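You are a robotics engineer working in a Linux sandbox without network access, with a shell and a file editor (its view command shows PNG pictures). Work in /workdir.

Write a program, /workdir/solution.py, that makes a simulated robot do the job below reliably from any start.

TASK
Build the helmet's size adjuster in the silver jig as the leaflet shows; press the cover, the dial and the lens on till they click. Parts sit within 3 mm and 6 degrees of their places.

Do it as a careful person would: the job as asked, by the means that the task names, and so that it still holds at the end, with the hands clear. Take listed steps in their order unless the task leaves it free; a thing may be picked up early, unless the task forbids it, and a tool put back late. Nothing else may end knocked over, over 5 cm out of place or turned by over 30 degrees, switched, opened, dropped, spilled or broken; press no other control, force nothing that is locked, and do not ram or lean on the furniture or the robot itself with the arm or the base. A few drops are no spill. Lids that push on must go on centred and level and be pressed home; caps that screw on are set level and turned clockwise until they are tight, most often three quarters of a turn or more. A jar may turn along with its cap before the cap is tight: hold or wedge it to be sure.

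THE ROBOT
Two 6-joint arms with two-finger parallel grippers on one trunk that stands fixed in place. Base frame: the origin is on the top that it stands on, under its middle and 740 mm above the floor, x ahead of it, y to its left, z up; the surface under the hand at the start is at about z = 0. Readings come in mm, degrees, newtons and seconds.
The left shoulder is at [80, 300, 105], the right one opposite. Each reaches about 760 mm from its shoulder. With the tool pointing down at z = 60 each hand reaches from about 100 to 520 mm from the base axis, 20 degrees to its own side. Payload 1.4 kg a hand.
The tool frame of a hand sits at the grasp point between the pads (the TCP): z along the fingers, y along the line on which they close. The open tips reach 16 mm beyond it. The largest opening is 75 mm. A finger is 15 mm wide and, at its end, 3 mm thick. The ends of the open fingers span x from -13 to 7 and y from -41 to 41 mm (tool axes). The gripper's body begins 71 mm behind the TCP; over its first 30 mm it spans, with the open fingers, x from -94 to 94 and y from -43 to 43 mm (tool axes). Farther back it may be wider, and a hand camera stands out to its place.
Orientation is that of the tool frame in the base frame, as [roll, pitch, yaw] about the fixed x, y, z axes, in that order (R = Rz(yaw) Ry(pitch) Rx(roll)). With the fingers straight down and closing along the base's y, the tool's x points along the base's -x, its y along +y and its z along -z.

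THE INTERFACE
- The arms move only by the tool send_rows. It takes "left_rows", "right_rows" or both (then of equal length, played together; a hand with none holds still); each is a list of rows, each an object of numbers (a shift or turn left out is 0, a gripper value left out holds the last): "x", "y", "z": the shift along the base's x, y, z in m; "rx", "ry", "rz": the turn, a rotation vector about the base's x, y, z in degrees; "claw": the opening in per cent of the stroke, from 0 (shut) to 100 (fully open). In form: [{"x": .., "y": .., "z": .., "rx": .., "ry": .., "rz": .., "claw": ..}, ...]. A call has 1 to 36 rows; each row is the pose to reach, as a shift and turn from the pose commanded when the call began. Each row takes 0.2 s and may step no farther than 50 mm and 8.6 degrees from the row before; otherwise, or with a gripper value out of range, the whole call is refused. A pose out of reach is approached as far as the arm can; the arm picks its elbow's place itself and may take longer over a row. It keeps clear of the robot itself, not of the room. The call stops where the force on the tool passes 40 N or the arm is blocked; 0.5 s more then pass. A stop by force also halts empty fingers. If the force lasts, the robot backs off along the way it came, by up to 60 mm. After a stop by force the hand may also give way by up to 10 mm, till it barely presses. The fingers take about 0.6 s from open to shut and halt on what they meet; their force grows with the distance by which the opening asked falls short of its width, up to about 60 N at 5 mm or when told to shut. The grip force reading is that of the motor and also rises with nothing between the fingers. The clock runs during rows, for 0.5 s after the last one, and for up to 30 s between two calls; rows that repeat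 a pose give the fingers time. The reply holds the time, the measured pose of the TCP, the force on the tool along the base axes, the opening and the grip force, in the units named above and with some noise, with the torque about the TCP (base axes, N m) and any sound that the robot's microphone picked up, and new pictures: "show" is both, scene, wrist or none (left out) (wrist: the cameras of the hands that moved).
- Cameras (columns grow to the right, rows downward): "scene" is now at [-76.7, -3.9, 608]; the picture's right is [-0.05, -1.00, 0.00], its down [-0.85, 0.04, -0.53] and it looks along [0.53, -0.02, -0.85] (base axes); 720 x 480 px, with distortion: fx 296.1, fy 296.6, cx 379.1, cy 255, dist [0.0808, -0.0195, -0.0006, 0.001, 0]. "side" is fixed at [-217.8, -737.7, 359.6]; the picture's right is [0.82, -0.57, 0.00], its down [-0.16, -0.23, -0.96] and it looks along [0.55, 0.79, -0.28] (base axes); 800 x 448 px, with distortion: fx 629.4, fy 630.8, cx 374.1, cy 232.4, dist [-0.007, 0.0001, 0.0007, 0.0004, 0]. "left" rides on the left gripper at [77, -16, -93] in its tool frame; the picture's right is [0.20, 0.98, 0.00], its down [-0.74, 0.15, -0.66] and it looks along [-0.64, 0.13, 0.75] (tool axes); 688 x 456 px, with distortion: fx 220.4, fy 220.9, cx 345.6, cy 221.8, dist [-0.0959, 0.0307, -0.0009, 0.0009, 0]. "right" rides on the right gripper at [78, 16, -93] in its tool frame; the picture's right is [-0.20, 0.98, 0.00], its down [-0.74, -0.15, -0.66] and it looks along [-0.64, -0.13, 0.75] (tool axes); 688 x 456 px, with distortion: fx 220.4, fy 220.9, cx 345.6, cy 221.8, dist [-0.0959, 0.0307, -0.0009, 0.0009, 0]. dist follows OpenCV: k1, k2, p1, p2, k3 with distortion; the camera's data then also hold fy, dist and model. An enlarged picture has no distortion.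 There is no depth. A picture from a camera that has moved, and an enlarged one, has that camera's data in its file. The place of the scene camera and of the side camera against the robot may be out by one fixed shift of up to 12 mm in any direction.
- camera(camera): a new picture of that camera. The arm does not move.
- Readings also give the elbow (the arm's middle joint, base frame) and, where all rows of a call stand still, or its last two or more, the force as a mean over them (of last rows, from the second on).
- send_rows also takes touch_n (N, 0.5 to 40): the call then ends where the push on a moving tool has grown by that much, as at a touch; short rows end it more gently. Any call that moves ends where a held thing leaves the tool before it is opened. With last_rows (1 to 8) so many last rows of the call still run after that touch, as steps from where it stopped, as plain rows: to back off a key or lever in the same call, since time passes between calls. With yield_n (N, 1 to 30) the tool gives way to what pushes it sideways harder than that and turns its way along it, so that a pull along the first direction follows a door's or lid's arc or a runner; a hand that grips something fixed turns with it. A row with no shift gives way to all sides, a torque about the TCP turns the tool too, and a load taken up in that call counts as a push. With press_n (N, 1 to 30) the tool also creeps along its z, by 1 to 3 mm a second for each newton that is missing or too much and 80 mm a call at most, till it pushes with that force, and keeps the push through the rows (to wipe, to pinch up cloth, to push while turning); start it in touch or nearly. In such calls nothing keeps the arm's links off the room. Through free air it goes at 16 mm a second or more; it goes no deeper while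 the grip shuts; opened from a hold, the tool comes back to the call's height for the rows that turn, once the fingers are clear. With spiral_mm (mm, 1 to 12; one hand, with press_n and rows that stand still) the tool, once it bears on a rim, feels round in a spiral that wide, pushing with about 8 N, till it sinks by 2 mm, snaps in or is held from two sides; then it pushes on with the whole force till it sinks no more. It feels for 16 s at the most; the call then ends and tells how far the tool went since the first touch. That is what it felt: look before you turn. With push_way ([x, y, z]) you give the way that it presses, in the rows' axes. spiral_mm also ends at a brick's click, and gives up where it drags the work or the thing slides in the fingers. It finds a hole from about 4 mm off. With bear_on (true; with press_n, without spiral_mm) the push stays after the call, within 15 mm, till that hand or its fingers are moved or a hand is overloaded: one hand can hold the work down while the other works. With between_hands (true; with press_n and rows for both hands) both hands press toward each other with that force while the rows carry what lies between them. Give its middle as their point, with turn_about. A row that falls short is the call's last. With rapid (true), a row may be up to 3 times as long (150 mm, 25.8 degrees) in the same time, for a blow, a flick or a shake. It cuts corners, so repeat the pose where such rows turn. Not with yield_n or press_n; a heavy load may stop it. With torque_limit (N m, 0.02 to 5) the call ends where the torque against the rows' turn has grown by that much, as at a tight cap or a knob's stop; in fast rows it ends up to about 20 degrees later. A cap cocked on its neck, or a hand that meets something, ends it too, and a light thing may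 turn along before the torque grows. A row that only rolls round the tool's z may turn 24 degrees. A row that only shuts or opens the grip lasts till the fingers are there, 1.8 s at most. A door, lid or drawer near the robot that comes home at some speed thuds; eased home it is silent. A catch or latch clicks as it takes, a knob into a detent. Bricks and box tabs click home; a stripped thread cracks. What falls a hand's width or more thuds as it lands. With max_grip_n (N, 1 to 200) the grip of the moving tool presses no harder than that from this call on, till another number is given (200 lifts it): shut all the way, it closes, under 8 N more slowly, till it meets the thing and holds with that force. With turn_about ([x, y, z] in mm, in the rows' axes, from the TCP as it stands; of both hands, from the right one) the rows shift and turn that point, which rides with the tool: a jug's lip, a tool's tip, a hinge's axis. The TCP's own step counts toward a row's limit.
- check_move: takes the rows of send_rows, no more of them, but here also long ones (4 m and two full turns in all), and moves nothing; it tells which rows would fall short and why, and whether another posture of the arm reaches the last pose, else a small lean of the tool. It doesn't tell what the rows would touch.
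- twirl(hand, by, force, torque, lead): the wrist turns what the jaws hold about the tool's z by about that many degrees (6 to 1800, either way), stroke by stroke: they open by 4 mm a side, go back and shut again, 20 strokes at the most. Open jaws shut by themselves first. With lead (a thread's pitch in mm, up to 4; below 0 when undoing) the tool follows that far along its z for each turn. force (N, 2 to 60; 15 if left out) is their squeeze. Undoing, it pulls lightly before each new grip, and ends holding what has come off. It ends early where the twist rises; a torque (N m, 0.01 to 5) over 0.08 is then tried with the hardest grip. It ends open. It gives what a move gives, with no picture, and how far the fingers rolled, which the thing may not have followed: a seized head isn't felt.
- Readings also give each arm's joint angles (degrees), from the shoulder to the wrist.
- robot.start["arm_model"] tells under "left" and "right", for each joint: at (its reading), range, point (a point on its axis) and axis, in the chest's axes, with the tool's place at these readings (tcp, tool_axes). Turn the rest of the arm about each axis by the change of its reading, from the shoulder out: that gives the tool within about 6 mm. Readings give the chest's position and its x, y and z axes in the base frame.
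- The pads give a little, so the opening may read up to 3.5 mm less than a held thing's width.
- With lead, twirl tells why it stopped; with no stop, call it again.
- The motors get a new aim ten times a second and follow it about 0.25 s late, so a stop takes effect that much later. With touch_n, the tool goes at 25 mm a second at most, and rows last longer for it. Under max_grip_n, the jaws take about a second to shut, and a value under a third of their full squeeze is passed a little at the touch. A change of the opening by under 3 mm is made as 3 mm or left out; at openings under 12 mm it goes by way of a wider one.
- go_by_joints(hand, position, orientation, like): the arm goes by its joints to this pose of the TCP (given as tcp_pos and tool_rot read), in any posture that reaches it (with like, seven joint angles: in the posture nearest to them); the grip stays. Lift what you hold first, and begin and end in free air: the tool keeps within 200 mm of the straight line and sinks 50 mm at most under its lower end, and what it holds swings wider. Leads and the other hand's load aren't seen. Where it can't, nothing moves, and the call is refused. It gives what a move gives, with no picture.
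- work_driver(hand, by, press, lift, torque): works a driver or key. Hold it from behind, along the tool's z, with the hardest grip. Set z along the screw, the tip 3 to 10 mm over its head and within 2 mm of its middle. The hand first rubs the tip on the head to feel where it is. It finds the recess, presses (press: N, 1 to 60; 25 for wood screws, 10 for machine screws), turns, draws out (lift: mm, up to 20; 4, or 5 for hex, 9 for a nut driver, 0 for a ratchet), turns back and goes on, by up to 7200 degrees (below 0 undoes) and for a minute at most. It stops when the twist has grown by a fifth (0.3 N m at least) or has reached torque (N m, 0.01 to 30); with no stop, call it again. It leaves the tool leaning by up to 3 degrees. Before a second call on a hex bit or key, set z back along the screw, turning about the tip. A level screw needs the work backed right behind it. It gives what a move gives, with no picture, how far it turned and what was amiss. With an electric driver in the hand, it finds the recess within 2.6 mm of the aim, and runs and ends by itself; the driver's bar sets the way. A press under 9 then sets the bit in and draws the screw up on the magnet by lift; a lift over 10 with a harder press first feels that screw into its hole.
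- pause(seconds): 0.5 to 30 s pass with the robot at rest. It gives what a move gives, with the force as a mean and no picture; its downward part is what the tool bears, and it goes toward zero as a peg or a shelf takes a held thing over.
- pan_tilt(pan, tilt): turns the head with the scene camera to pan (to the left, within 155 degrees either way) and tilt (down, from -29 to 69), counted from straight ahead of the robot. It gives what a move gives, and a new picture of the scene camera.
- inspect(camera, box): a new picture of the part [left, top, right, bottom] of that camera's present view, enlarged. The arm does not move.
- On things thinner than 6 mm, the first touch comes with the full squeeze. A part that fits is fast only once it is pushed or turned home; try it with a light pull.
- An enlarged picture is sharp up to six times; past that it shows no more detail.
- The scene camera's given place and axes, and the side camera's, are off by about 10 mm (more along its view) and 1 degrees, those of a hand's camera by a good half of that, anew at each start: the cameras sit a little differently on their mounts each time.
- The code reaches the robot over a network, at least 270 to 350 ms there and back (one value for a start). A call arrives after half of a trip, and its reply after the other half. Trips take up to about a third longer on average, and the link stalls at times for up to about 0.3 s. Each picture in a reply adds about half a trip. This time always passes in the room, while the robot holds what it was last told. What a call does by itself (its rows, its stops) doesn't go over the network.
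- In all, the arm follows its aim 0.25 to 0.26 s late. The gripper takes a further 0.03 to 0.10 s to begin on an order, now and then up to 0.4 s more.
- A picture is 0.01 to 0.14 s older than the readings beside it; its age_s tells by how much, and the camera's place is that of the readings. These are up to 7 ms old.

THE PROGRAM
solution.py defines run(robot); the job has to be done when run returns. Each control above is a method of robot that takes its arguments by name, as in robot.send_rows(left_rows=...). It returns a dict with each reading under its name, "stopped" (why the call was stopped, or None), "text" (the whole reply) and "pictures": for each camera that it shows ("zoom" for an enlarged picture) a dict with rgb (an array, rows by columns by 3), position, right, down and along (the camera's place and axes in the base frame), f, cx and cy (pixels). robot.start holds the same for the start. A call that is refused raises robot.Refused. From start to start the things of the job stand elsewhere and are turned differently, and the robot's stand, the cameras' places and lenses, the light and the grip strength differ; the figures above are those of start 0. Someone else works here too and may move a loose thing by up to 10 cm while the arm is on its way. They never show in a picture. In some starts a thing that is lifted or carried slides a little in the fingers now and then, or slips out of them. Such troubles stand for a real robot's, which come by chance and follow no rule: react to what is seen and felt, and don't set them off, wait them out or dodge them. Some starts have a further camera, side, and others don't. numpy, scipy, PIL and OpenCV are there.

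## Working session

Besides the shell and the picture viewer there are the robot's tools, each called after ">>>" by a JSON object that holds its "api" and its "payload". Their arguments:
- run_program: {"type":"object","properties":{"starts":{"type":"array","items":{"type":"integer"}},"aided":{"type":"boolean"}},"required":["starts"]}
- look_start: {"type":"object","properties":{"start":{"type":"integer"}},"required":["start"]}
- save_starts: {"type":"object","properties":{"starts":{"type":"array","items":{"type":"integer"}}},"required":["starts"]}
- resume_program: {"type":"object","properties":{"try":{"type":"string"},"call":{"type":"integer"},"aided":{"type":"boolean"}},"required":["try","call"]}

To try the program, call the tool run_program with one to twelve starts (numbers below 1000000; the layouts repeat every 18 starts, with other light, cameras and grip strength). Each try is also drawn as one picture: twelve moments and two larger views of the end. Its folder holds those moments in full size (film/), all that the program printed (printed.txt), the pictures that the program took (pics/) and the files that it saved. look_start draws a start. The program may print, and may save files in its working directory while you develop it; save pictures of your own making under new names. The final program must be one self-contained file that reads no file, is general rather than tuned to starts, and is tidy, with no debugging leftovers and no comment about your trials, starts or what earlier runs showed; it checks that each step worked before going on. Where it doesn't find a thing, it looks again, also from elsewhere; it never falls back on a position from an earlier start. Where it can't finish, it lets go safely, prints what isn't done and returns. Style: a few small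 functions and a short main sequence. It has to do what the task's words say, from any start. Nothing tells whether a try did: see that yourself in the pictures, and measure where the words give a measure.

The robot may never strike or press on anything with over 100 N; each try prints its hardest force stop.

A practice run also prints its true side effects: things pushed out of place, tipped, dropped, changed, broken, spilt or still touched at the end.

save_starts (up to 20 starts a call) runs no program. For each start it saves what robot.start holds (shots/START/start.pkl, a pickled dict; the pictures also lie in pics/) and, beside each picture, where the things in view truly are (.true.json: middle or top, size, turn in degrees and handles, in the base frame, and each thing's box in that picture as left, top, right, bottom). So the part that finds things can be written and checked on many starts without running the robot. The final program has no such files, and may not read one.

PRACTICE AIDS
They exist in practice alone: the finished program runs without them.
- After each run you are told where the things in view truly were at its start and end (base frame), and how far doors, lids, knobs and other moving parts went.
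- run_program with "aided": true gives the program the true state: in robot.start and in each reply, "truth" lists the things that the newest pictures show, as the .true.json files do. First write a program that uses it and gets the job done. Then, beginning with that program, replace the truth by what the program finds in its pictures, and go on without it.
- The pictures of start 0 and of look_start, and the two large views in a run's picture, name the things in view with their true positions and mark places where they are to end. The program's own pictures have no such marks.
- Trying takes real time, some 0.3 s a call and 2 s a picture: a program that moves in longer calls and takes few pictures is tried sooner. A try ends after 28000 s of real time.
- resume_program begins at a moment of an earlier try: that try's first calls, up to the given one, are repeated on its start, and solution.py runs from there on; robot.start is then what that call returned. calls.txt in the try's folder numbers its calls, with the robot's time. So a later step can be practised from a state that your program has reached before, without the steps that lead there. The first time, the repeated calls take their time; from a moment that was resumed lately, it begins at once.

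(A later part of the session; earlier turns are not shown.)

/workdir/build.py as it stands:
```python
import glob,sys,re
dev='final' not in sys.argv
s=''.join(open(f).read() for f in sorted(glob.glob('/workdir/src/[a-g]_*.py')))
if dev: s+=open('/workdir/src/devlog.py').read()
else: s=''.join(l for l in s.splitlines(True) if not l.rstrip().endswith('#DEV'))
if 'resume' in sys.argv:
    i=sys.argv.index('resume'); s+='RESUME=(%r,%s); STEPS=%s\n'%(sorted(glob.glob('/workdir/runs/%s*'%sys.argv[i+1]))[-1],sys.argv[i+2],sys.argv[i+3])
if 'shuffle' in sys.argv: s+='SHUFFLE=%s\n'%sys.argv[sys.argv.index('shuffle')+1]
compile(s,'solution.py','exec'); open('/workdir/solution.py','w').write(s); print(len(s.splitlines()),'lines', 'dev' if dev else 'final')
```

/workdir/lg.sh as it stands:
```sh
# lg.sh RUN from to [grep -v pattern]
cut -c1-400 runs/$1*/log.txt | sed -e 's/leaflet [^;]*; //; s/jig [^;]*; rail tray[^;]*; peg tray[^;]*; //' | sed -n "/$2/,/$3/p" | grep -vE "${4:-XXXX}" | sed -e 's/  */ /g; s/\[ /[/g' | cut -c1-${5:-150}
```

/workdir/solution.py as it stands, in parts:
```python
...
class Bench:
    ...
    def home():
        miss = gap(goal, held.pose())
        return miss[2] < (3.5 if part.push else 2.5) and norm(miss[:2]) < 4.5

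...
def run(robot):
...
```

```bash
cd /workdir && cat runs/038_start163*/printed.txt; grep -n "TROUBLE" -B14 -A30 runs/038_start163*/log.txt | cut -c1-400 | sed -e 's/leaflet [^;]*; //; s/jig [^;]*; rail tray[^;]*; peg tray[^;]*; //; s/  */ /g' | cut -c1-200
```

```text
Trying again, as the left arm was stopped (stopped in row 21 (left hand): the held thing left the tool; the commanded pose is now the measured one).
The size adjuster is built.
144- #54 pinion seated 0.70 [ 0.2 0.6 0.6 -0.2 0.1 -0.7] at [340.7 10.5 15.1] tilt 0
145-== cover t=351
146- snapshot call 219
147- plan cover left cost 66 tilt 24 lean 24 x 0 room 5.5 [ -2.6 497.5 84.6 -20.0 -13.4 -30.7]
148- go room 23 [ 0.7 -1.8 1.8 -0.1 0.3 0.1] F [-0.2, -1.5, 0.1] open 22.2
149- go room 32 [-1.0 -1.0 6.3 -0.1 -0.5 0.3] F [-0.6, 0.5, -0.5] open 49.9
150- #55 cover rough 0.95 [ 8.1 -0.4 1.0 0.5 -0.8 0.5] at [591.0 255.6 0.5] tilt 0
151- #56 cover fine 0.87 [-0.3 -0.9 0.2 -0.0 -0.0 -0.0] at [590.7 254.7 0.7] tilt 0
152- grasp [-1.0 -0.2 -1.4 -0.1 -0.4 0.3] F [0.7, -0.2, -0.4] open 49.9
153- shut F [0.0, -0.2, 0.7] open 37.8
154- #57 cover held 0.78 [ 0.3 -1.0 -0.6 -0.2 -0.1 0.0] at [590.6 253.9 30.1] tilt 0
155- seating inf None
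156- spot [220.0 60.0 0.0] -60 0
157- ! call 245 send_rows stopped in row 21 (left hand): the held thing left the tool; the commanded pose is now the measured one ['stopped in row 21 (left hand): the held thing left the tool; the com
158:TROUBLE the left arm was stopped (stopped in row 21 (left hand): the held thing left the tool; the commanded pose is now the measured one)
159- go room 43 [ 0.7 0.3 2.7 0.9 0.5 -0.3] F [0.1, -0.2, -1.0] open 0.0
160- stand 0.92 [-3.4 0.0 -8.6 -0.5 -0.1 -0.6]
161- #58 search cover 5.2 (216,64,-1 t0); ratchet ring 8.0 (399,-232,8 t4); spacer 2.2 (406,-330,12 t5); dial 6.5 (459,-166,-0 t0); lamp board 5.4 (143,-152,-0 t0); lens 5.6 (474,-233,-1 t0)
162- snapshot call 254
163- plan cover left cost 5 tilt 0 lean 0 x 0 room 5.9 [-53.7 323.6 80.4 -0.2 -0.2 17.7]
164- go room 33 [-0.9 -1.2 2.7 0.1 0.2 0.1] F [-0.6, -0.2, -0.2] open 49.1
165- #59 cover rough 0.84 [ 1.0 0.1 1.8 -0.7 0.7 0.5] at [216.9 64.5 1.2] tilt 1
166- #60 cover fine 0.89 [ 0.7 0.6 0.2 0.5 -0.4 0.0] at [217.6 65.1 1.4] tilt 1
167- grasp [ 0.4 0.4 -0.7 0.4 -0.0 -0.2] F [-0.6, -0.1, 0.2] open 49.1
168- shut F [-0.1, -0.8, 1.1] open 38.2
169- #61 cover held 0.85 [ 0.4 0.6 0.0 0.1 -0.1 -0.0] at [219.0 65.6 25.6] tilt 0
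170- seating 4 None
171- go room 26 [-0.9 -1.1 5.9 -0.3 0.1 0.1] F [-0.7, 0.5, -0.1] open 38.2
172- #62 jig 0.72 [ 1.2 0.2 0.9 -0.2 0.1 0.2] at [341.4 10.3 0.9] tilt 0
173- #63 cover held 0.76 [-0.1 0.2 0.2 0.1 0.1 -0.1] at [338.0 9.8 46.2] tilt 0
174- #64 pinion seated 0.00 [ -0.0 0.1 0.3 0.0 0.0 -12.0] at [340.6 10.5 14.8] tilt 0
175- probe [0.0 0.0 0.0]
176- #65 jig 0.72 [ 0.1 0.3 0.2 0.0 -0.1 0.1] at [340.3 10.4 0.2] tilt 0
177- #66 cover held 0.84 [-0.0 0.0 0.1 0.1 0.0 -0.0] at [339.8 10.9 34.8] tilt 0
178- #67 pinion seated 0.00 [ -0.0 0.1 0.3 0.0 0.0 -12.0] at [340.6 10.5 14.8] tilt 0
179- ready [-0.2 0.2 16.1 0.4 0.5 -0.2] F [0.8, -1.2, -0.1] open 38.2
180- down 12 [-1.0 1.0 12.9 -0.0 0.1 -0.2] F [1.8, -2.3, 0.5] open 38.2
181- down 6 [ 0.6 0.0 9.1 -0.3 -0.2 -0.2] F [0.2, -1.0, 0.5] open 38.2
182- down 0 [-0.3 -0.4 5.5 -0.0 -0.1 0.0] F [-2.3, 2.5, 3.0] open 38.2
183- press [-0.4 -0.2 0.9 -0.1 -0.1 0.1] F [0.7, -2.2, 6.1] open 38.2
184- open F [-1.1, 1.1, 0.0] open 49.1
185- #68 jig 0.75 [-0.4 0.7 0.6 0.1 0.2 -0.0] at [339.8 10.9 0.6] tilt 0
186- #69 cover seated 0.84 [ 0.4 0.7 0.3 -0.0 0.0 0.2] at [341.0 11.0 17.4] tilt 0
187- push 5 [ 1.2 -1.8 2.1 -0.2 -0.5 0.2] F [2.4, -2.7, 5.5] open 21.1
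188- push 14 [ 1.3 -1.6 1.4 -0.5 -0.9 0.2] F [2.5, -4.0, 10.9] open 21.1
```

```bash
cd /workdir && python build.py final && awk 'length>120' solution.py; python -m pyflakes solution.py 2>&1 | head; grep -nE "log|DEV|RESUME|SHUFFLE|open\(|pickle|start [0-9]" solution.py; sed -n 1,365p solution.py
```

```text
1676 lines final
python3.13: No module named pyflakes
import contextlib
import functools
import itertools
import math
import operator
from dataclasses import dataclass, field, replace

import cv2
import numpy as np
from scipy.spatial import ConvexHull
from scipy.spatial.transform import Rotation

FIRST, SECOND, COST = operator.itemgetter(0), operator.itemgetter(1), operator.attrgetter("cost")
LYING = 95  # the tilt of the pinion when it lies on its side


# ---------------------------------------------------------------- poses (4 x 4, mm and degrees)

def rot(axis, degrees):
    axis = np.eye(3)["xyz".index(axis)] if isinstance(axis, str) else np.asarray(axis, float)
    return cv2.Rodrigues(axis * math.radians(degrees))[0]


def rotvec(R):
    return Rotation.from_matrix(R).as_rotvec(degrees=True)


def pose(R=None, p=(0, 0, 0)):
    T = np.eye(4)
    if R is not None:
        T[:3, :3] = R
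    T[:3, 3] = p
    return T


def inv(T):
    return pose(T[:3, :3].T, -T[:3, :3].T @ T[:3, 3])


def apply(T, points):
    return np.asarray(points, float) @ T[:3, :3].T + T[:3, 3]


def moved(T, step):
    """T shifted by step[:3] and turned about its own origin by step[3:], both along the outer axes."""
    step = np.r_[step, 0, 0, 0][:6]
    return pose(rot(step[3:], 1) @ T[:3, :3], T[:3, 3] + step[:3])


def gap(A, B):
    """The step that moves A to B."""
    return np.r_[B[:3, 3] - A[:3, 3], rotvec(B[:3, :3] @ A[:3, :3].T)]


def norm(v):
    return float(np.linalg.norm(v))


def unit(v):
    return v / np.maximum(np.linalg.norm(v, axis=-1, keepdims=True), 1e-9)


def yaw_of(T):
    return math.degrees(math.atan2(T[1, 0], T[0, 0]))


def tilt_of(T):
    return math.degrees(math.acos(np.clip(T[2, 2], -1, 1)))


def upright(p, yaw=0.0):
    return pose(rot("z", yaw), p)


def toppled(T):
    return tilt_of(T) > 70


def lying(T):
    """A toppled pose, tipped about the part's middle to the slope at which it lies on its gear and its top rim."""
    R = rot(unit(np.cross((0, 0, 1), T[:3, 2])), LYING - tilt_of(T)) @ T[:3, :3]
    return pose(R, apply(T, (0, 0, 12)) - 12 * R[:, 2])


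def at_rest(T):
    """How a part comes to lie on the bench that is let go at T."""
    return lying(raised(T, 7.5 - T[2, 3])) if toppled(T) else upright((*T[:2, 3], 0), yaw_of(T))


def raised(T, height):
    return moved(T, (0, 0, height))


def backed(T, distance):
    """A tool pose drawn back along its fingers."""
    return moved(T, -distance * T[:3, 2])


def spaced(limit, step):
    """Values from -limit to limit, at most step apart."""
    return np.linspace(-limit, limit, 2 * math.ceil(limit / step) + 1)


def around(points, margin):
    """The points, each moved by margin both ways along each axis."""
    return (np.reshape(points, (-1, 1, 3)) + margin * np.r_[np.eye(3), -np.eye(3)]).reshape(-1, 3)


# ---------------------------------------------------------------- shapes and their fit to pictures

MAP_BORDER = 100
LEVEL = (np.eye(3),)


class Shape:
    """The sharp edges of a thing, and the convex solids that it is made of."""

    def __init__(self, spacing=1.0):
        self.spacing = spacing
        self.points, self.tangents = np.zeros((0, 3)), np.zeros((0, 3))
        self.limbs, self.solids = [], []

    def add(self, points, tangents):
        self.points = np.vstack([self.points, points])
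        self.tangents = np.vstack([self.tangents, np.broadcast_to(tangents, points.shape)])

    def line(self, *corners):
        for a, b in zip(np.array(corners[:-1], float), np.array(corners[1:], float)):
            n = max(1, int(norm(b - a) / self.spacing + 0.37))
            self.add(a + np.outer((np.arange(n) + 1) / (n + 1), b - a), unit(b - a))

    def loop(self, corners):
        self.line(*corners, corners[0])

    def circle(self, r, z, x=0.0, y=0.0):
        a = np.linspace(0, 2 * np.pi, 8 * int(r / self.spacing + 1.37), endpoint=False)
        self.add(np.c_[x + r * np.cos(a), y + r * np.sin(a), z + 0 * a], np.c_[-np.sin(a), np.cos(a), 0 * a])

    def teeth(self, count, root, tip, levels):
        a, r = np.linspace(0, 2 * np.pi, 2 * count, endpoint=False), np.tile([root, tip], count)
        for z in levels:
            self.loop(list(np.c_[r * np.cos(a), r * np.sin(a), z + 0 * a]))

    def solid(self, corners):
        corners = np.array(corners, float)
        faces = np.unique(ConvexHull(corners).equations.round(5), axis=0)
        self.solids.append((faces[:, :3], -faces[:, 3], corners))

    def stack(self, *loops, edges=True):
        """A convex solid through level outlines, given from the bottom up."""
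        self.solid(np.vstack(loops))
        if edges:
            for corners in loops:
                self.loop(corners)
            for column in zip(*loops):
                self.line(*column)

    def drum(self, r, bottom, top, x=0.0, y=0.0, limb=True):
        """An upright cylinder; its outline depends on the viewpoint."""
        a = np.linspace(0, 2 * np.pi, 20, endpoint=False)
        self.solid(np.vstack([np.c_[x + r * np.cos(a), y + r * np.sin(a), z + 0 * a] for z in (bottom, top)]))
        if limb:
            self.limbs.append((x, y, r, bottom, top))

    def beam(self, a, b, r):
        ball = r * unit(np.array(list(itertools.product((-1.0, 0, 1), repeat=3))))
        self.solid(np.r_[a + ball, b + ball])

    def pin(self, r, bottom, top, x=0.0, chamfer=1.25):
        self.drum(r, bottom, top - chamfer, x)
        self.circle(r, top - chamfer, x)
        self.circle(r - chamfer, top, x)

    def bored_top(self, r, bore, z, chamfer):
        """The edges of a ring-shaped top face with both rims chamfered."""
        for radius, level in (r, z - chamfer), (r - chamfer, z), (bore + chamfer, z), (bore, z - chamfer):
            self.circle(radius, level)

    def outline(self, eye):
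        """Points and tangents of all edges, for an eye given in the shape's own frame."""
        points, tangents = [self.points], [self.tangents]
        for x, y, r, bottom, top in self.limbs:
            spread = math.acos(min(1.0, r / math.hypot(eye[0] - x, eye[1] - y)))
            z = np.linspace(bottom, top, int((top - bottom) / self.spacing + 2.37))[1:-1]
            for a in math.atan2(eye[1] - y, eye[0] - x) + np.array([-spread, spread]):
                points.append(np.c_[x + r * math.cos(a) + 0 * z, y + r * math.sin(a) + 0 * z, z])
                tangents.append(np.tile([0.0, 0.0, 1.0], (len(z), 1)))
        return np.vstack(points), np.vstack(tangents)

    def hides(self, points, eye, grow):
        hidden = np.zeros(len(points), bool)
        for normals, offsets, _ in self.solids:
            along = (eye - points) @ normals.T
            t = (offsets + grow - points @ normals.T) / np.where(np.abs(along) < 1e-9, 1e-9, along)
            enter = np.where(along < -1e-9, t, 0).max(axis=1)
            hidden |= np.maximum(enter, 0) < np.where(along > -1e-9, t, 1).min(axis=1)
        return hidden

    def distance(self, points):
        """About how far points lie outside the shape (below 0 inside)."""
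        return np.min([(points @ normals.T - offsets).max(axis=-1) for normals, offsets, _ in self.solids], axis=0)

    def corners(self):
        return np.vstack([corners for _, _, corners in self.solids])

    def skin(self, step):
        """The corners, and every so many edge points."""
        return np.r_[self.corners(), self.points[::step]]


def rect(x0, x1, y0, y1, z, inset=0.0):
    (x0, x1), (y0, y1) = sorted((x0, x1)), sorted((y0, y1))
    return [(x0 + inset, y0 + inset, z), (x1 - inset, y0 + inset, z),
            (x1 - inset, y1 - inset, z), (x0 + inset, y1 - inset, z)]


class View:
    """An undistorted picture, its camera's pose, and the (shape, pose, margin) of what may hide things in it."""

    def __init__(self, picture, T, screens=()):
        self.rgb, self.T, self.screens = picture["rgb"], T, list(screens)
        self.f, self.centre = picture["f"], np.array([picture["cx"], picture["cy"]])
        mix = np.array([[1 / 3, 1, 0.5], [1 / 3, -1, 0.5], [1 / 3, 0, -1]], np.float32)
        self.image = cv2.GaussianBlur(13 * np.float32(self.rgb) ** 0.6 @ mix, (0, 0), 0.8)
        self.size = np.array(self.rgb.shape[1::-1])
        self.grain = float(np.median(np.linalg.norm(self.image[::4, 2::4] - self.image[::4, :-2:4], axis=2))) / 2

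    def project(self, points):
        c = apply(inv(self.T), points)
        return c[:, :2] / np.maximum(c[:, 2:], 1.0) * self.f + self.centre, c

    def rays(self, pixels):
        flat = (np.atleast_2d(pixels) - self.centre) / self.f
        return unit(np.c_[flat, np.ones(len(flat))] @ self.T[:3, :3].T)

    def on_level(self, pixels, z):
        rays = self.rays(pixels)
        return self.T[:3, 3] + rays * np.abs((z - self.T[2, 3]) / (rays[:, 2:] + 1e-9))

    def contains(self, pixels, border=3):
        return ((pixels >= border) & (pixels < self.size - border)).all(axis=1)

    def visible(self, shape, T, most=10000):
        """The edge points and tangents of a shape that show in the picture, in the shape's frame."""
        eye = self.T[:3, 3]
        points, tangents = shape.outline(apply(inv(T), eye))
        keep = np.flatnonzero(self.contains(self.project(apply(T, points))[0]))
        keep = keep[::len(keep) // most + 1]
        for other, place, grow in [(shape, T, -0.08)] + self.screens:
            to_other = inv(place)
            keep = keep[~other.hides(apply(to_other @ T, points[keep]), apply(to_other, eye), grow)]
        return points[keep], tangents[keep]

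    def edge_frames(self, points, tangents):
        """Pixels and unit normals of edge points, and the pixels that each moves across its edge per mm."""
        pixels, c = self.project(points)
        along = unit(self.project(points + 0.1 * tangents)[0] - pixels)
        normals = np.c_[-along[:, 1], along[:, 0]]
        slope = np.c_[normals, -(normals * c[:, :2]).sum(axis=1) / c[:, 2]] * self.f / c[:, 2:]
        return pixels, normals, slope @ self.T[:3, :3].T

    def edges_across(self, pixels, normals, reach):
        """Offsets and strengths (0 to 1) of the picture's edges along each normal."""
        steps = np.arange(-reach - 2, reach + 3, dtype=np.float32)
        along = np.c_[normals[:, 1], -normals[:, 0]]
        profile = 0
        for side in (-1.5, 0, 1.5):
            at = ((pixels + side * along)[:, None] + steps[:, None] * normals[:, None]).astype(np.float32)
            profile = profile + cv2.remap(self.image, at[..., 0], at[..., 1], cv2.INTER_LINEAR,
                                          borderMode=cv2.BORDER_REPLICATE) / 3
        slope = np.linalg.norm(profile[:, 2:] - profile[:, :-2], axis=2) / 2
        before, g, after = slope[:, :-2], slope[:, 1:-1], slope[:, 2:]
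        offsets = steps[2:-2] + np.clip(0.5 * (before - after) / np.minimum(before + after - 2 * g, -1e-6), -0.5, 0.5)
        strength = g ** 2 / (g ** 2 + (0.6 + 2 * self.grain) ** 2)
        rival = cv2.dilate(g, np.ones((1, 11), np.uint8))
        return offsets, strength * np.sqrt(g / (rival + 1e-6)) * ((g >= before) & (g > after))

    def match(self, points, tangents, spread):
        """For each edge point: how far the picture's edge lies from it, how sure that is, and its slope."""
        pixels, normals, slope = self.edge_frames(points, tangents)
        offsets, strength = self.edges_across(pixels, normals, int(2.5 * spread + 2))
        likely = strength * np.exp(-0.5 * (offsets / spread) ** 2)
        total = likely.sum(axis=1)
        return (likely * offsets).sum(axis=1) / (total + 1e-9), total / (total + 0.3), slope, likely.max(axis=1)

    def slide(self, shape, T, reach, rise=0.0):
        """T shifted across the view, by up to about reach mm and rise mm in height, to where most of its edges show;
        and the evidence for it."""
        points, tangents = self.visible(shape, T, 500)
        if len(points) < 10:
            return T, 0.0
        pixels, normals, _ = self.edge_frames(apply(T, points), tangents @ T[:3, :3].T)
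        middle = apply(T, points.mean(axis=0))
        pixel, c = self.project(middle[None])
        r = min(int(reach * self.f / c[0, 2] / 2) + 1, MAP_BORDER)
        kinds = np.round(np.arctan2(normals[:, 1], normals[:, 0]) / np.pi * len(self.maps)).astype(int) % len(self.maps)
        distinct = np.unique((pixels // 4) @ (1e2, 1e6) + kinds, return_index=True)[1]
        sums = np.zeros((2, 2 * r + 1, 2 * r + 1), np.float32)
        lengthwise = np.abs(tangents[distinct, 0]) > 0.7
        for group, k, (u, v) in zip(lengthwise, kinds[distinct], (pixels[distinct] / 2).astype(int) + MAP_BORDER - r):
            sums[int(group)] += self.maps[k, v:v + 2 * r + 1, u:u + 2 * r + 1]
        sums -= 0.08 * np.bincount(lengthwise, minlength=2)[:, None, None]
        votes = 2 * np.sqrt(sums.clip(0.1).prod(axis=0))
        v, u = np.unravel_index(votes.argmax(), votes.shape)
        step = 2 * np.array([u - r, v - r])
        level = middle[2] + np.clip(self.T[2, :2] @ step * c[0, 2] / self.f, -rise, rise)
        shift = self.on_level(pixel + step, level)[0] - middle
        return moved(T, shift), votes.max() * c[0, 2] / self.f

    def maps(self):
        maps = edge_maps(cv2.resize(self.image, None, fx=0.5, fy=0.5, interpolation=cv2.INTER_AREA), 1 + 2 * self.grain)
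        return np.pad(maps, ((0, 0), (MAP_BORDER, MAP_BORDER), (MAP_BORDER, MAP_BORDER)))


def edge_maps(image, faint, kinds=12):
    """For each direction, how clearly an edge with that normal passes near each pixel (about 0 to 1)."""
    gx, gy = cv2.Sobel(image, -1, 1, 0, scale=1 / 8), cv2.Sobel(image, -1, 0, 1, scale=1 / 8)
    xx, yy, xy = (gx * gx).sum(axis=2), (gy * gy).sum(axis=2), (gx * gy).sum(axis=2)
    power, angle = xx + yy, 0.5 * np.arctan2(2 * xy, xx - yy)
    strength = power / (power + faint ** 2 + 0.7 * cv2.blur(power, (7, 7)))
    maps = [cv2.dilate(strength * np.cos(angle - k * np.pi / kinds) ** 12, np.ones((2, 2), np.uint8))
            for k in range(kinds)]
    return np.array([m - 0.6 * cv2.blur(m, (15, 15)) for m in (cv2.GaussianBlur(m, (0, 0), 0.7) for m in maps)])


def fit(shape, views, T, doubt, spreads=(6, 4, 3, 2, 1.5, 1, 1), prior=None):
    """Fit a pose to the edges in the views. doubt: how far (mm, degrees) it may be from the prior, along and about
    its own axes. Returns the pose and the share of the visible edges that the pictures confirm."""
    prior = T if prior is None else prior
    axes = np.kron(np.eye(2), prior[:3, :3])
    stiffness = axes @ np.diag(1 / np.square(doubt, dtype=float)) @ axes.T
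    share = 0.0
    for k, spread in enumerate(spreads):
        if k % 3 == 0:
            seen = [(view,) + view.visible(shape, T) for view in views]
            seen = [item for item in seen if len(item[1]) > 5]
            if not seen:
                return T, 0.0
        for _ in range(3):
            H, b, support = stiffness.copy(), stiffness @ gap(T, prior), []
            for view, points, tangents in seen:
                arms = points @ T[:3, :3].T
                offsets, weights, slope, best = view.match(arms + T[:3, 3], tangents @ T[:3, :3].T, spread)
                J = np.c_[slope, np.radians(np.cross(arms, slope))]
                weights = weights * min(1.0, 200 / len(points)) / spread ** 2
                H += J.T @ (J * weights[:, None])
                b += J.T @ (weights * offsets)
                support.append(best)
            T = moved(T, np.linalg.solve(H, b))
            share = float(np.concatenate(support).mean())
    return T, share


def locate(shape, view, T, reach, doubt, turn=0.0, leans=LEVEL):
    """Like fit, but for a thing that may lie up to reach mm and turn degrees away from T, and lean in other ways."""
    sight, middle = T[:3, 3] - view.T[:3, 3], shape.points.mean(axis=0)
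    turns = [lean @ rot("z", a) for lean in leans for a in spaced(turn, min(3, 200 / np.abs(shape.points).max()))]
    starts = [view.slide(shape, moved(T @ pose(R, middle - R @ middle), unit(sight) * depth), reach, 3 * doubt[2])
              for depth in spaced(3 * doubt[2], norm(sight) / 120 + 3) for R in turns]
    starts.sort(key=SECOND, reverse=True)
    return max((fit(shape, [view], view.slide(shape, S, 2)[0], doubt) for S, _ in starts[:4]), key=SECOND)


# ---------------------------------------------------------------- the things (mm; x along the length, z up)
```

```bash
cd /workdir && sed -n 80,210p src/e_find.py
```

```text
            image = ((hue - low[0]) % 360 <= high[0] - low[0]) & cv2.inRange(self.hsv[..., 1:], low[1:], high[1:]) > 0
        return cv2.GaussianBlur(np.float32(image), (0, 0), 6 * self.scale)

    def spot_guesses(self, thing, likeness):
        spots = likeness - cv2.blur(likeness, (int(60 * self.scale),) * 2)
        peaks = np.argwhere((spots == cv2.dilate(spots, np.ones((15, 15), np.uint8))) & (spots > 0.04))[:, ::-1]
        peaks = peaks[self.in_range(self.view.on_level(peaks, 5))]
        for pixel in peaks[np.argsort(-self.at(spots, peaks))[:8 if thing.colour else 50]]:
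            for R in thing.rests:
                yield pixel, R

    def edge_guesses(self, thing):
        for ends in np.reshape(self.segments, (-1, 2, 2)):
            a, b = self.view.on_level(ends, 5)
            if norm(a - b) < thing.edge or not self.in_range((a + b)[None] / 2)[0]:
                continue
            if self.at(self.claimed, np.linspace(*ends, 10)).mean() > 0.7:
                continue
            nx, ny, nz = np.cross(*self.view.rays(ends))
            for R, sense in itertools.product(thing.rests, (-1, 1)):
                swing = math.acos(np.clip(-nz * R[2, 0] / R[0, 0] / math.hypot(nx, ny), -1, 1))
                yield ends.mean(axis=0), rot("z", math.degrees(math.atan2(ny, nx) + sense * swing)) @ R

    def set_down(self, shape, T, supports):
        """T moved along the line of sight to the lowest place where the shape sinks into nothing."""
        sight, points = T[:3, 3] - self.view.T[:3, 3], apply(T, np.r_[shape.points[::3], shape.points[::3] + (0, 0, 2)])
        lifts = np.arange(0, 30, 0.5) - apply(T, shape.corners())[:, 2].min()
        near = [thing for thing in supports if thing.distance(points).min() < 30]
        for step in np.outer(lifts, sight / sight[2]):
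            if all(thing.distance(points + step).min() > -1 for thing in near):
                break
        return moved(T, step)

    def find(self, thing, supports):
        """The poses at which the picture seems to show a thing, each with how clearly it does; the best first."""
        view, shape, likeness = self.view, thing.shape, self.likeness(thing)
        middle, corners = shape.points.mean(axis=0), shape.corners()

        def weighed(T, within):
            T, evidence = view.slide(shape, T, within)
            centre = apply(T, middle[None])
            tint = min(1, self.at(likeness, view.project(centre)[0])[0] / 0.15) if thing.colour else 1
            facing = min(1, T[:3, 2] @ unit(view.T[:3, 3] - centre[0]) / 0.5) if thing.edge else 1
            odds = (1 if tilt_of(T) < 18 else 0.9) * 0.7 ** thing.missed_at(T)
            return evidence * tint * facing * odds * self.in_range(centre)[0], T

        rough, reach = [], np.abs(corners).max() - thing.edge / 2 + 5 if thing.edge else 6 + 0.6 * corners.max()
        for pixel, R in self.edge_guesses(thing) if thing.edge else self.spot_guesses(thing, likeness):
            T = pose(R, view.on_level(pixel, (R @ middle)[2] - (corners @ R[2]).min())[0] - R @ middle)
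            rough.append(weighed(T, reach))
        fits, tried = [], []
        for _, T in sorted(rough, key=FIRST, reverse=True):
            if len(tried) < 12 and all(norm(gap(T, other)) > 4 for other in tried):
                tried.append(T)
                tilt, rise = (5, 8) if thing.rests is PROPPED else (0.3, 0.5) if tilt_of(T) < 1 else (4, 2)
                for rise, spreads in (rise, (4, 3, 2)), (1, (2, 1.5, 1, 1)):
                    T = view.slide(shape, self.set_down(shape, lying(T) if toppled(T) else T, supports), 4)[0]
                    T, share = fit(shape, [view], T, (4, 4, rise, tilt, tilt, 5), spreads)
                if getattr(self, 'verbose', 0): print(thing.name, T[:3, 3], round(yaw_of(T)), round(tilt_of(T)), round(share, 2), round(weighed(T, 0)[0], 1), self.in_sight(apply(T, corners)).mean())  #DEV
                if share > 0.4:
                    shown = self.in_sight(apply(T, corners)).mean()
                    fits.append((weighed(T, 0)[0] * share * shown ** 2 / (1.15 * math.sqrt(corners.max())), T))
        found, eye = [], view.T[:3, 3]
        for clarity, T in sorted(fits, key=FIRST, reverse=True):
            if clarity > 0.35 and all(thing.apart(T, B, eye) > 10 or toppled(T) != toppled(B) for _, B in found):
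                found.append((clarity, T))
        return found


@dataclass(eq=False)
class Part(Thing):
    detail: Shape = None     # its shape for close looks
    profile: Shape = None    # the same, when it lies on its side
    seat: np.ndarray = None  # its place in the jig
    turns: tuple = (0,)      # the turns that leave it looking the same
    grip: tuple = None       # where the fingertips take it (x, z), and its width there
    offsets: tuple = ()      # other places along it where they can take it, to set it down anew
    entry: float = 0.0       # this high above its seat it begins to go in
    onto: str = None         # the part that centres it
    push: tuple = None       # for pressing it till it clicks: the fingers' opening, and the level that they bear on
    fitted: bool = False
    attempts: list = field(default_factory=list)  # arm and tool pose of each pick that hasn't succeeded
    barred: list = field(default_factory=list)    # the same, for picks to which there was no way

    @property
    def round(self):
        return not self.edge

    def looks(self, T):
        return self.profile if self.profile and toppled(T) else self.detail


def fixtures():
    return [Thing("robot", stand_shape(), pose=np.eye(4), clarity=math.inf),
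            Thing("leaflet", leaflet_shape(), edge=150),
            Thing("jig", jig_shape(), edge=100),
            Thing("rail tray", rail_tray_shape(), (200, 228, 0.11, 0.3, 0.3, 0.85), edge=60),
            Thing("peg tray", peg_tray_shape(), (200, 228, 0.11, 0.3, 0.2, 0.85), edge=60)]


def parts():
    """The parts, in the leaflet's order."""
    def part(name, detail, colour, seat, grip, entry, turns=tuple(range(0, 360, 15)), shape=None, **more):
        return Part(name, shape or detail, colour, detail=detail, seat=upright(seat[:3], seat[3]), turns=turns,
                    grip=grip, entry=entry, **more)

    return [
        part("housing", housing_shape(), (0, 360, 0, 0.15, 0, 0.56), (0, 0, 12, 0), (0, 3, 32.2), 6,
             turns=(0, 180), edge=25, offsets=(-30, 30)),
        part("left band", band_shape(), None, (-50.4, 0, 14.7, 0), (-13.4, 6, 12.1), 10.2,
             turns=(0,), rests=PROPPED, edge=25),
        part("right band", band_shape(), None, (50.4, 0, 17.3, 180), (-13.4, 6, 12.1), 7.6,
             turns=(0,), rests=PROPPED, edge=25),
        part("pinion", pinion_shape(), None, (0, 0, 14.5, 0), (0, 11, 11.7), 23.5,
             shape=sketch(3, (6.7, 0.8, 7.6), (5.7, 7.6, 23.2)), rests=TOPPLED, onto="housing",
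             profile=pinion_shape(bore=2.84, root=5.85, tip=7.14, gear=(0.4, 7.6))),
        part("cover", cover_shape(), (190, 210, 0.22, 1, 0.4, 2), (0, 0, 15.9, 0), (0, 3.5, 38.8), 14.5,
             turns=(0, 180), edge=25, offsets=(-30, 30), onto="pinion", push=(21, 9.8)),
        part("ratchet ring", ring_shape(), (14, 35, 0.35, 1, 0.4, 2), (0, 0, 25.85, 0), (0, 1.8, 24.4), 12,
             shape=sketch(6.6, (11.6, 0.5, 6.8)), rests=LEANING, onto="pinion"),
        part("spacer", spacer_shape(), (33, 52, 0.35, 1, 0.3, 1.5), (0, 0, 32.85, 0), (0, 1, 19), 5,
             rests=LEANING, onto="pinion"),
        part("dial", dial_shape(), (262, 292, 0.14, 1, 0.3, 2), (0, 0, 26.9, 0), (0, 7, 36), 11,
             onto="ratchet ring", push=(0, 15)),
        part("lamp board", board_shape(), (115, 155, 0.13, 1, 0.3, 2), (0, 0, 41.8, 0), (0, 5, 20.8), 4.2,
             onto="dial"),
        part("lens", lens_shape(), (345, 372, 0.4, 1, 0.4, 2), (0, 0, 45.9, 0), (0, 2.5, 29), 6.7,
             onto="dial", push=(0, 12))]
```

```bash
cd /workdir && python - <<'E'
s=open('src/a_geom.py').read()
doc='''"""Builds the helmet's size adjuster in the silver jig, part by part in the leaflet's order.

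The things are found by fitting models of their edges to pictures: first from the head's camera, then from a hand's.
The arms' readings are corrected by where the hands' cameras show the jig. Each part is picked up, measured in the
fingers, lowered into its seat, checked there and, if it has to click, pressed home. See run() at the end.
"""
'''
if not s.startswith('"""'): open('src/a_geom.py','w').write(doc+s)
E
python build.py final && awk 'length>120' solution.py; cp -r src src_039
```

```text
1682 lines final
```

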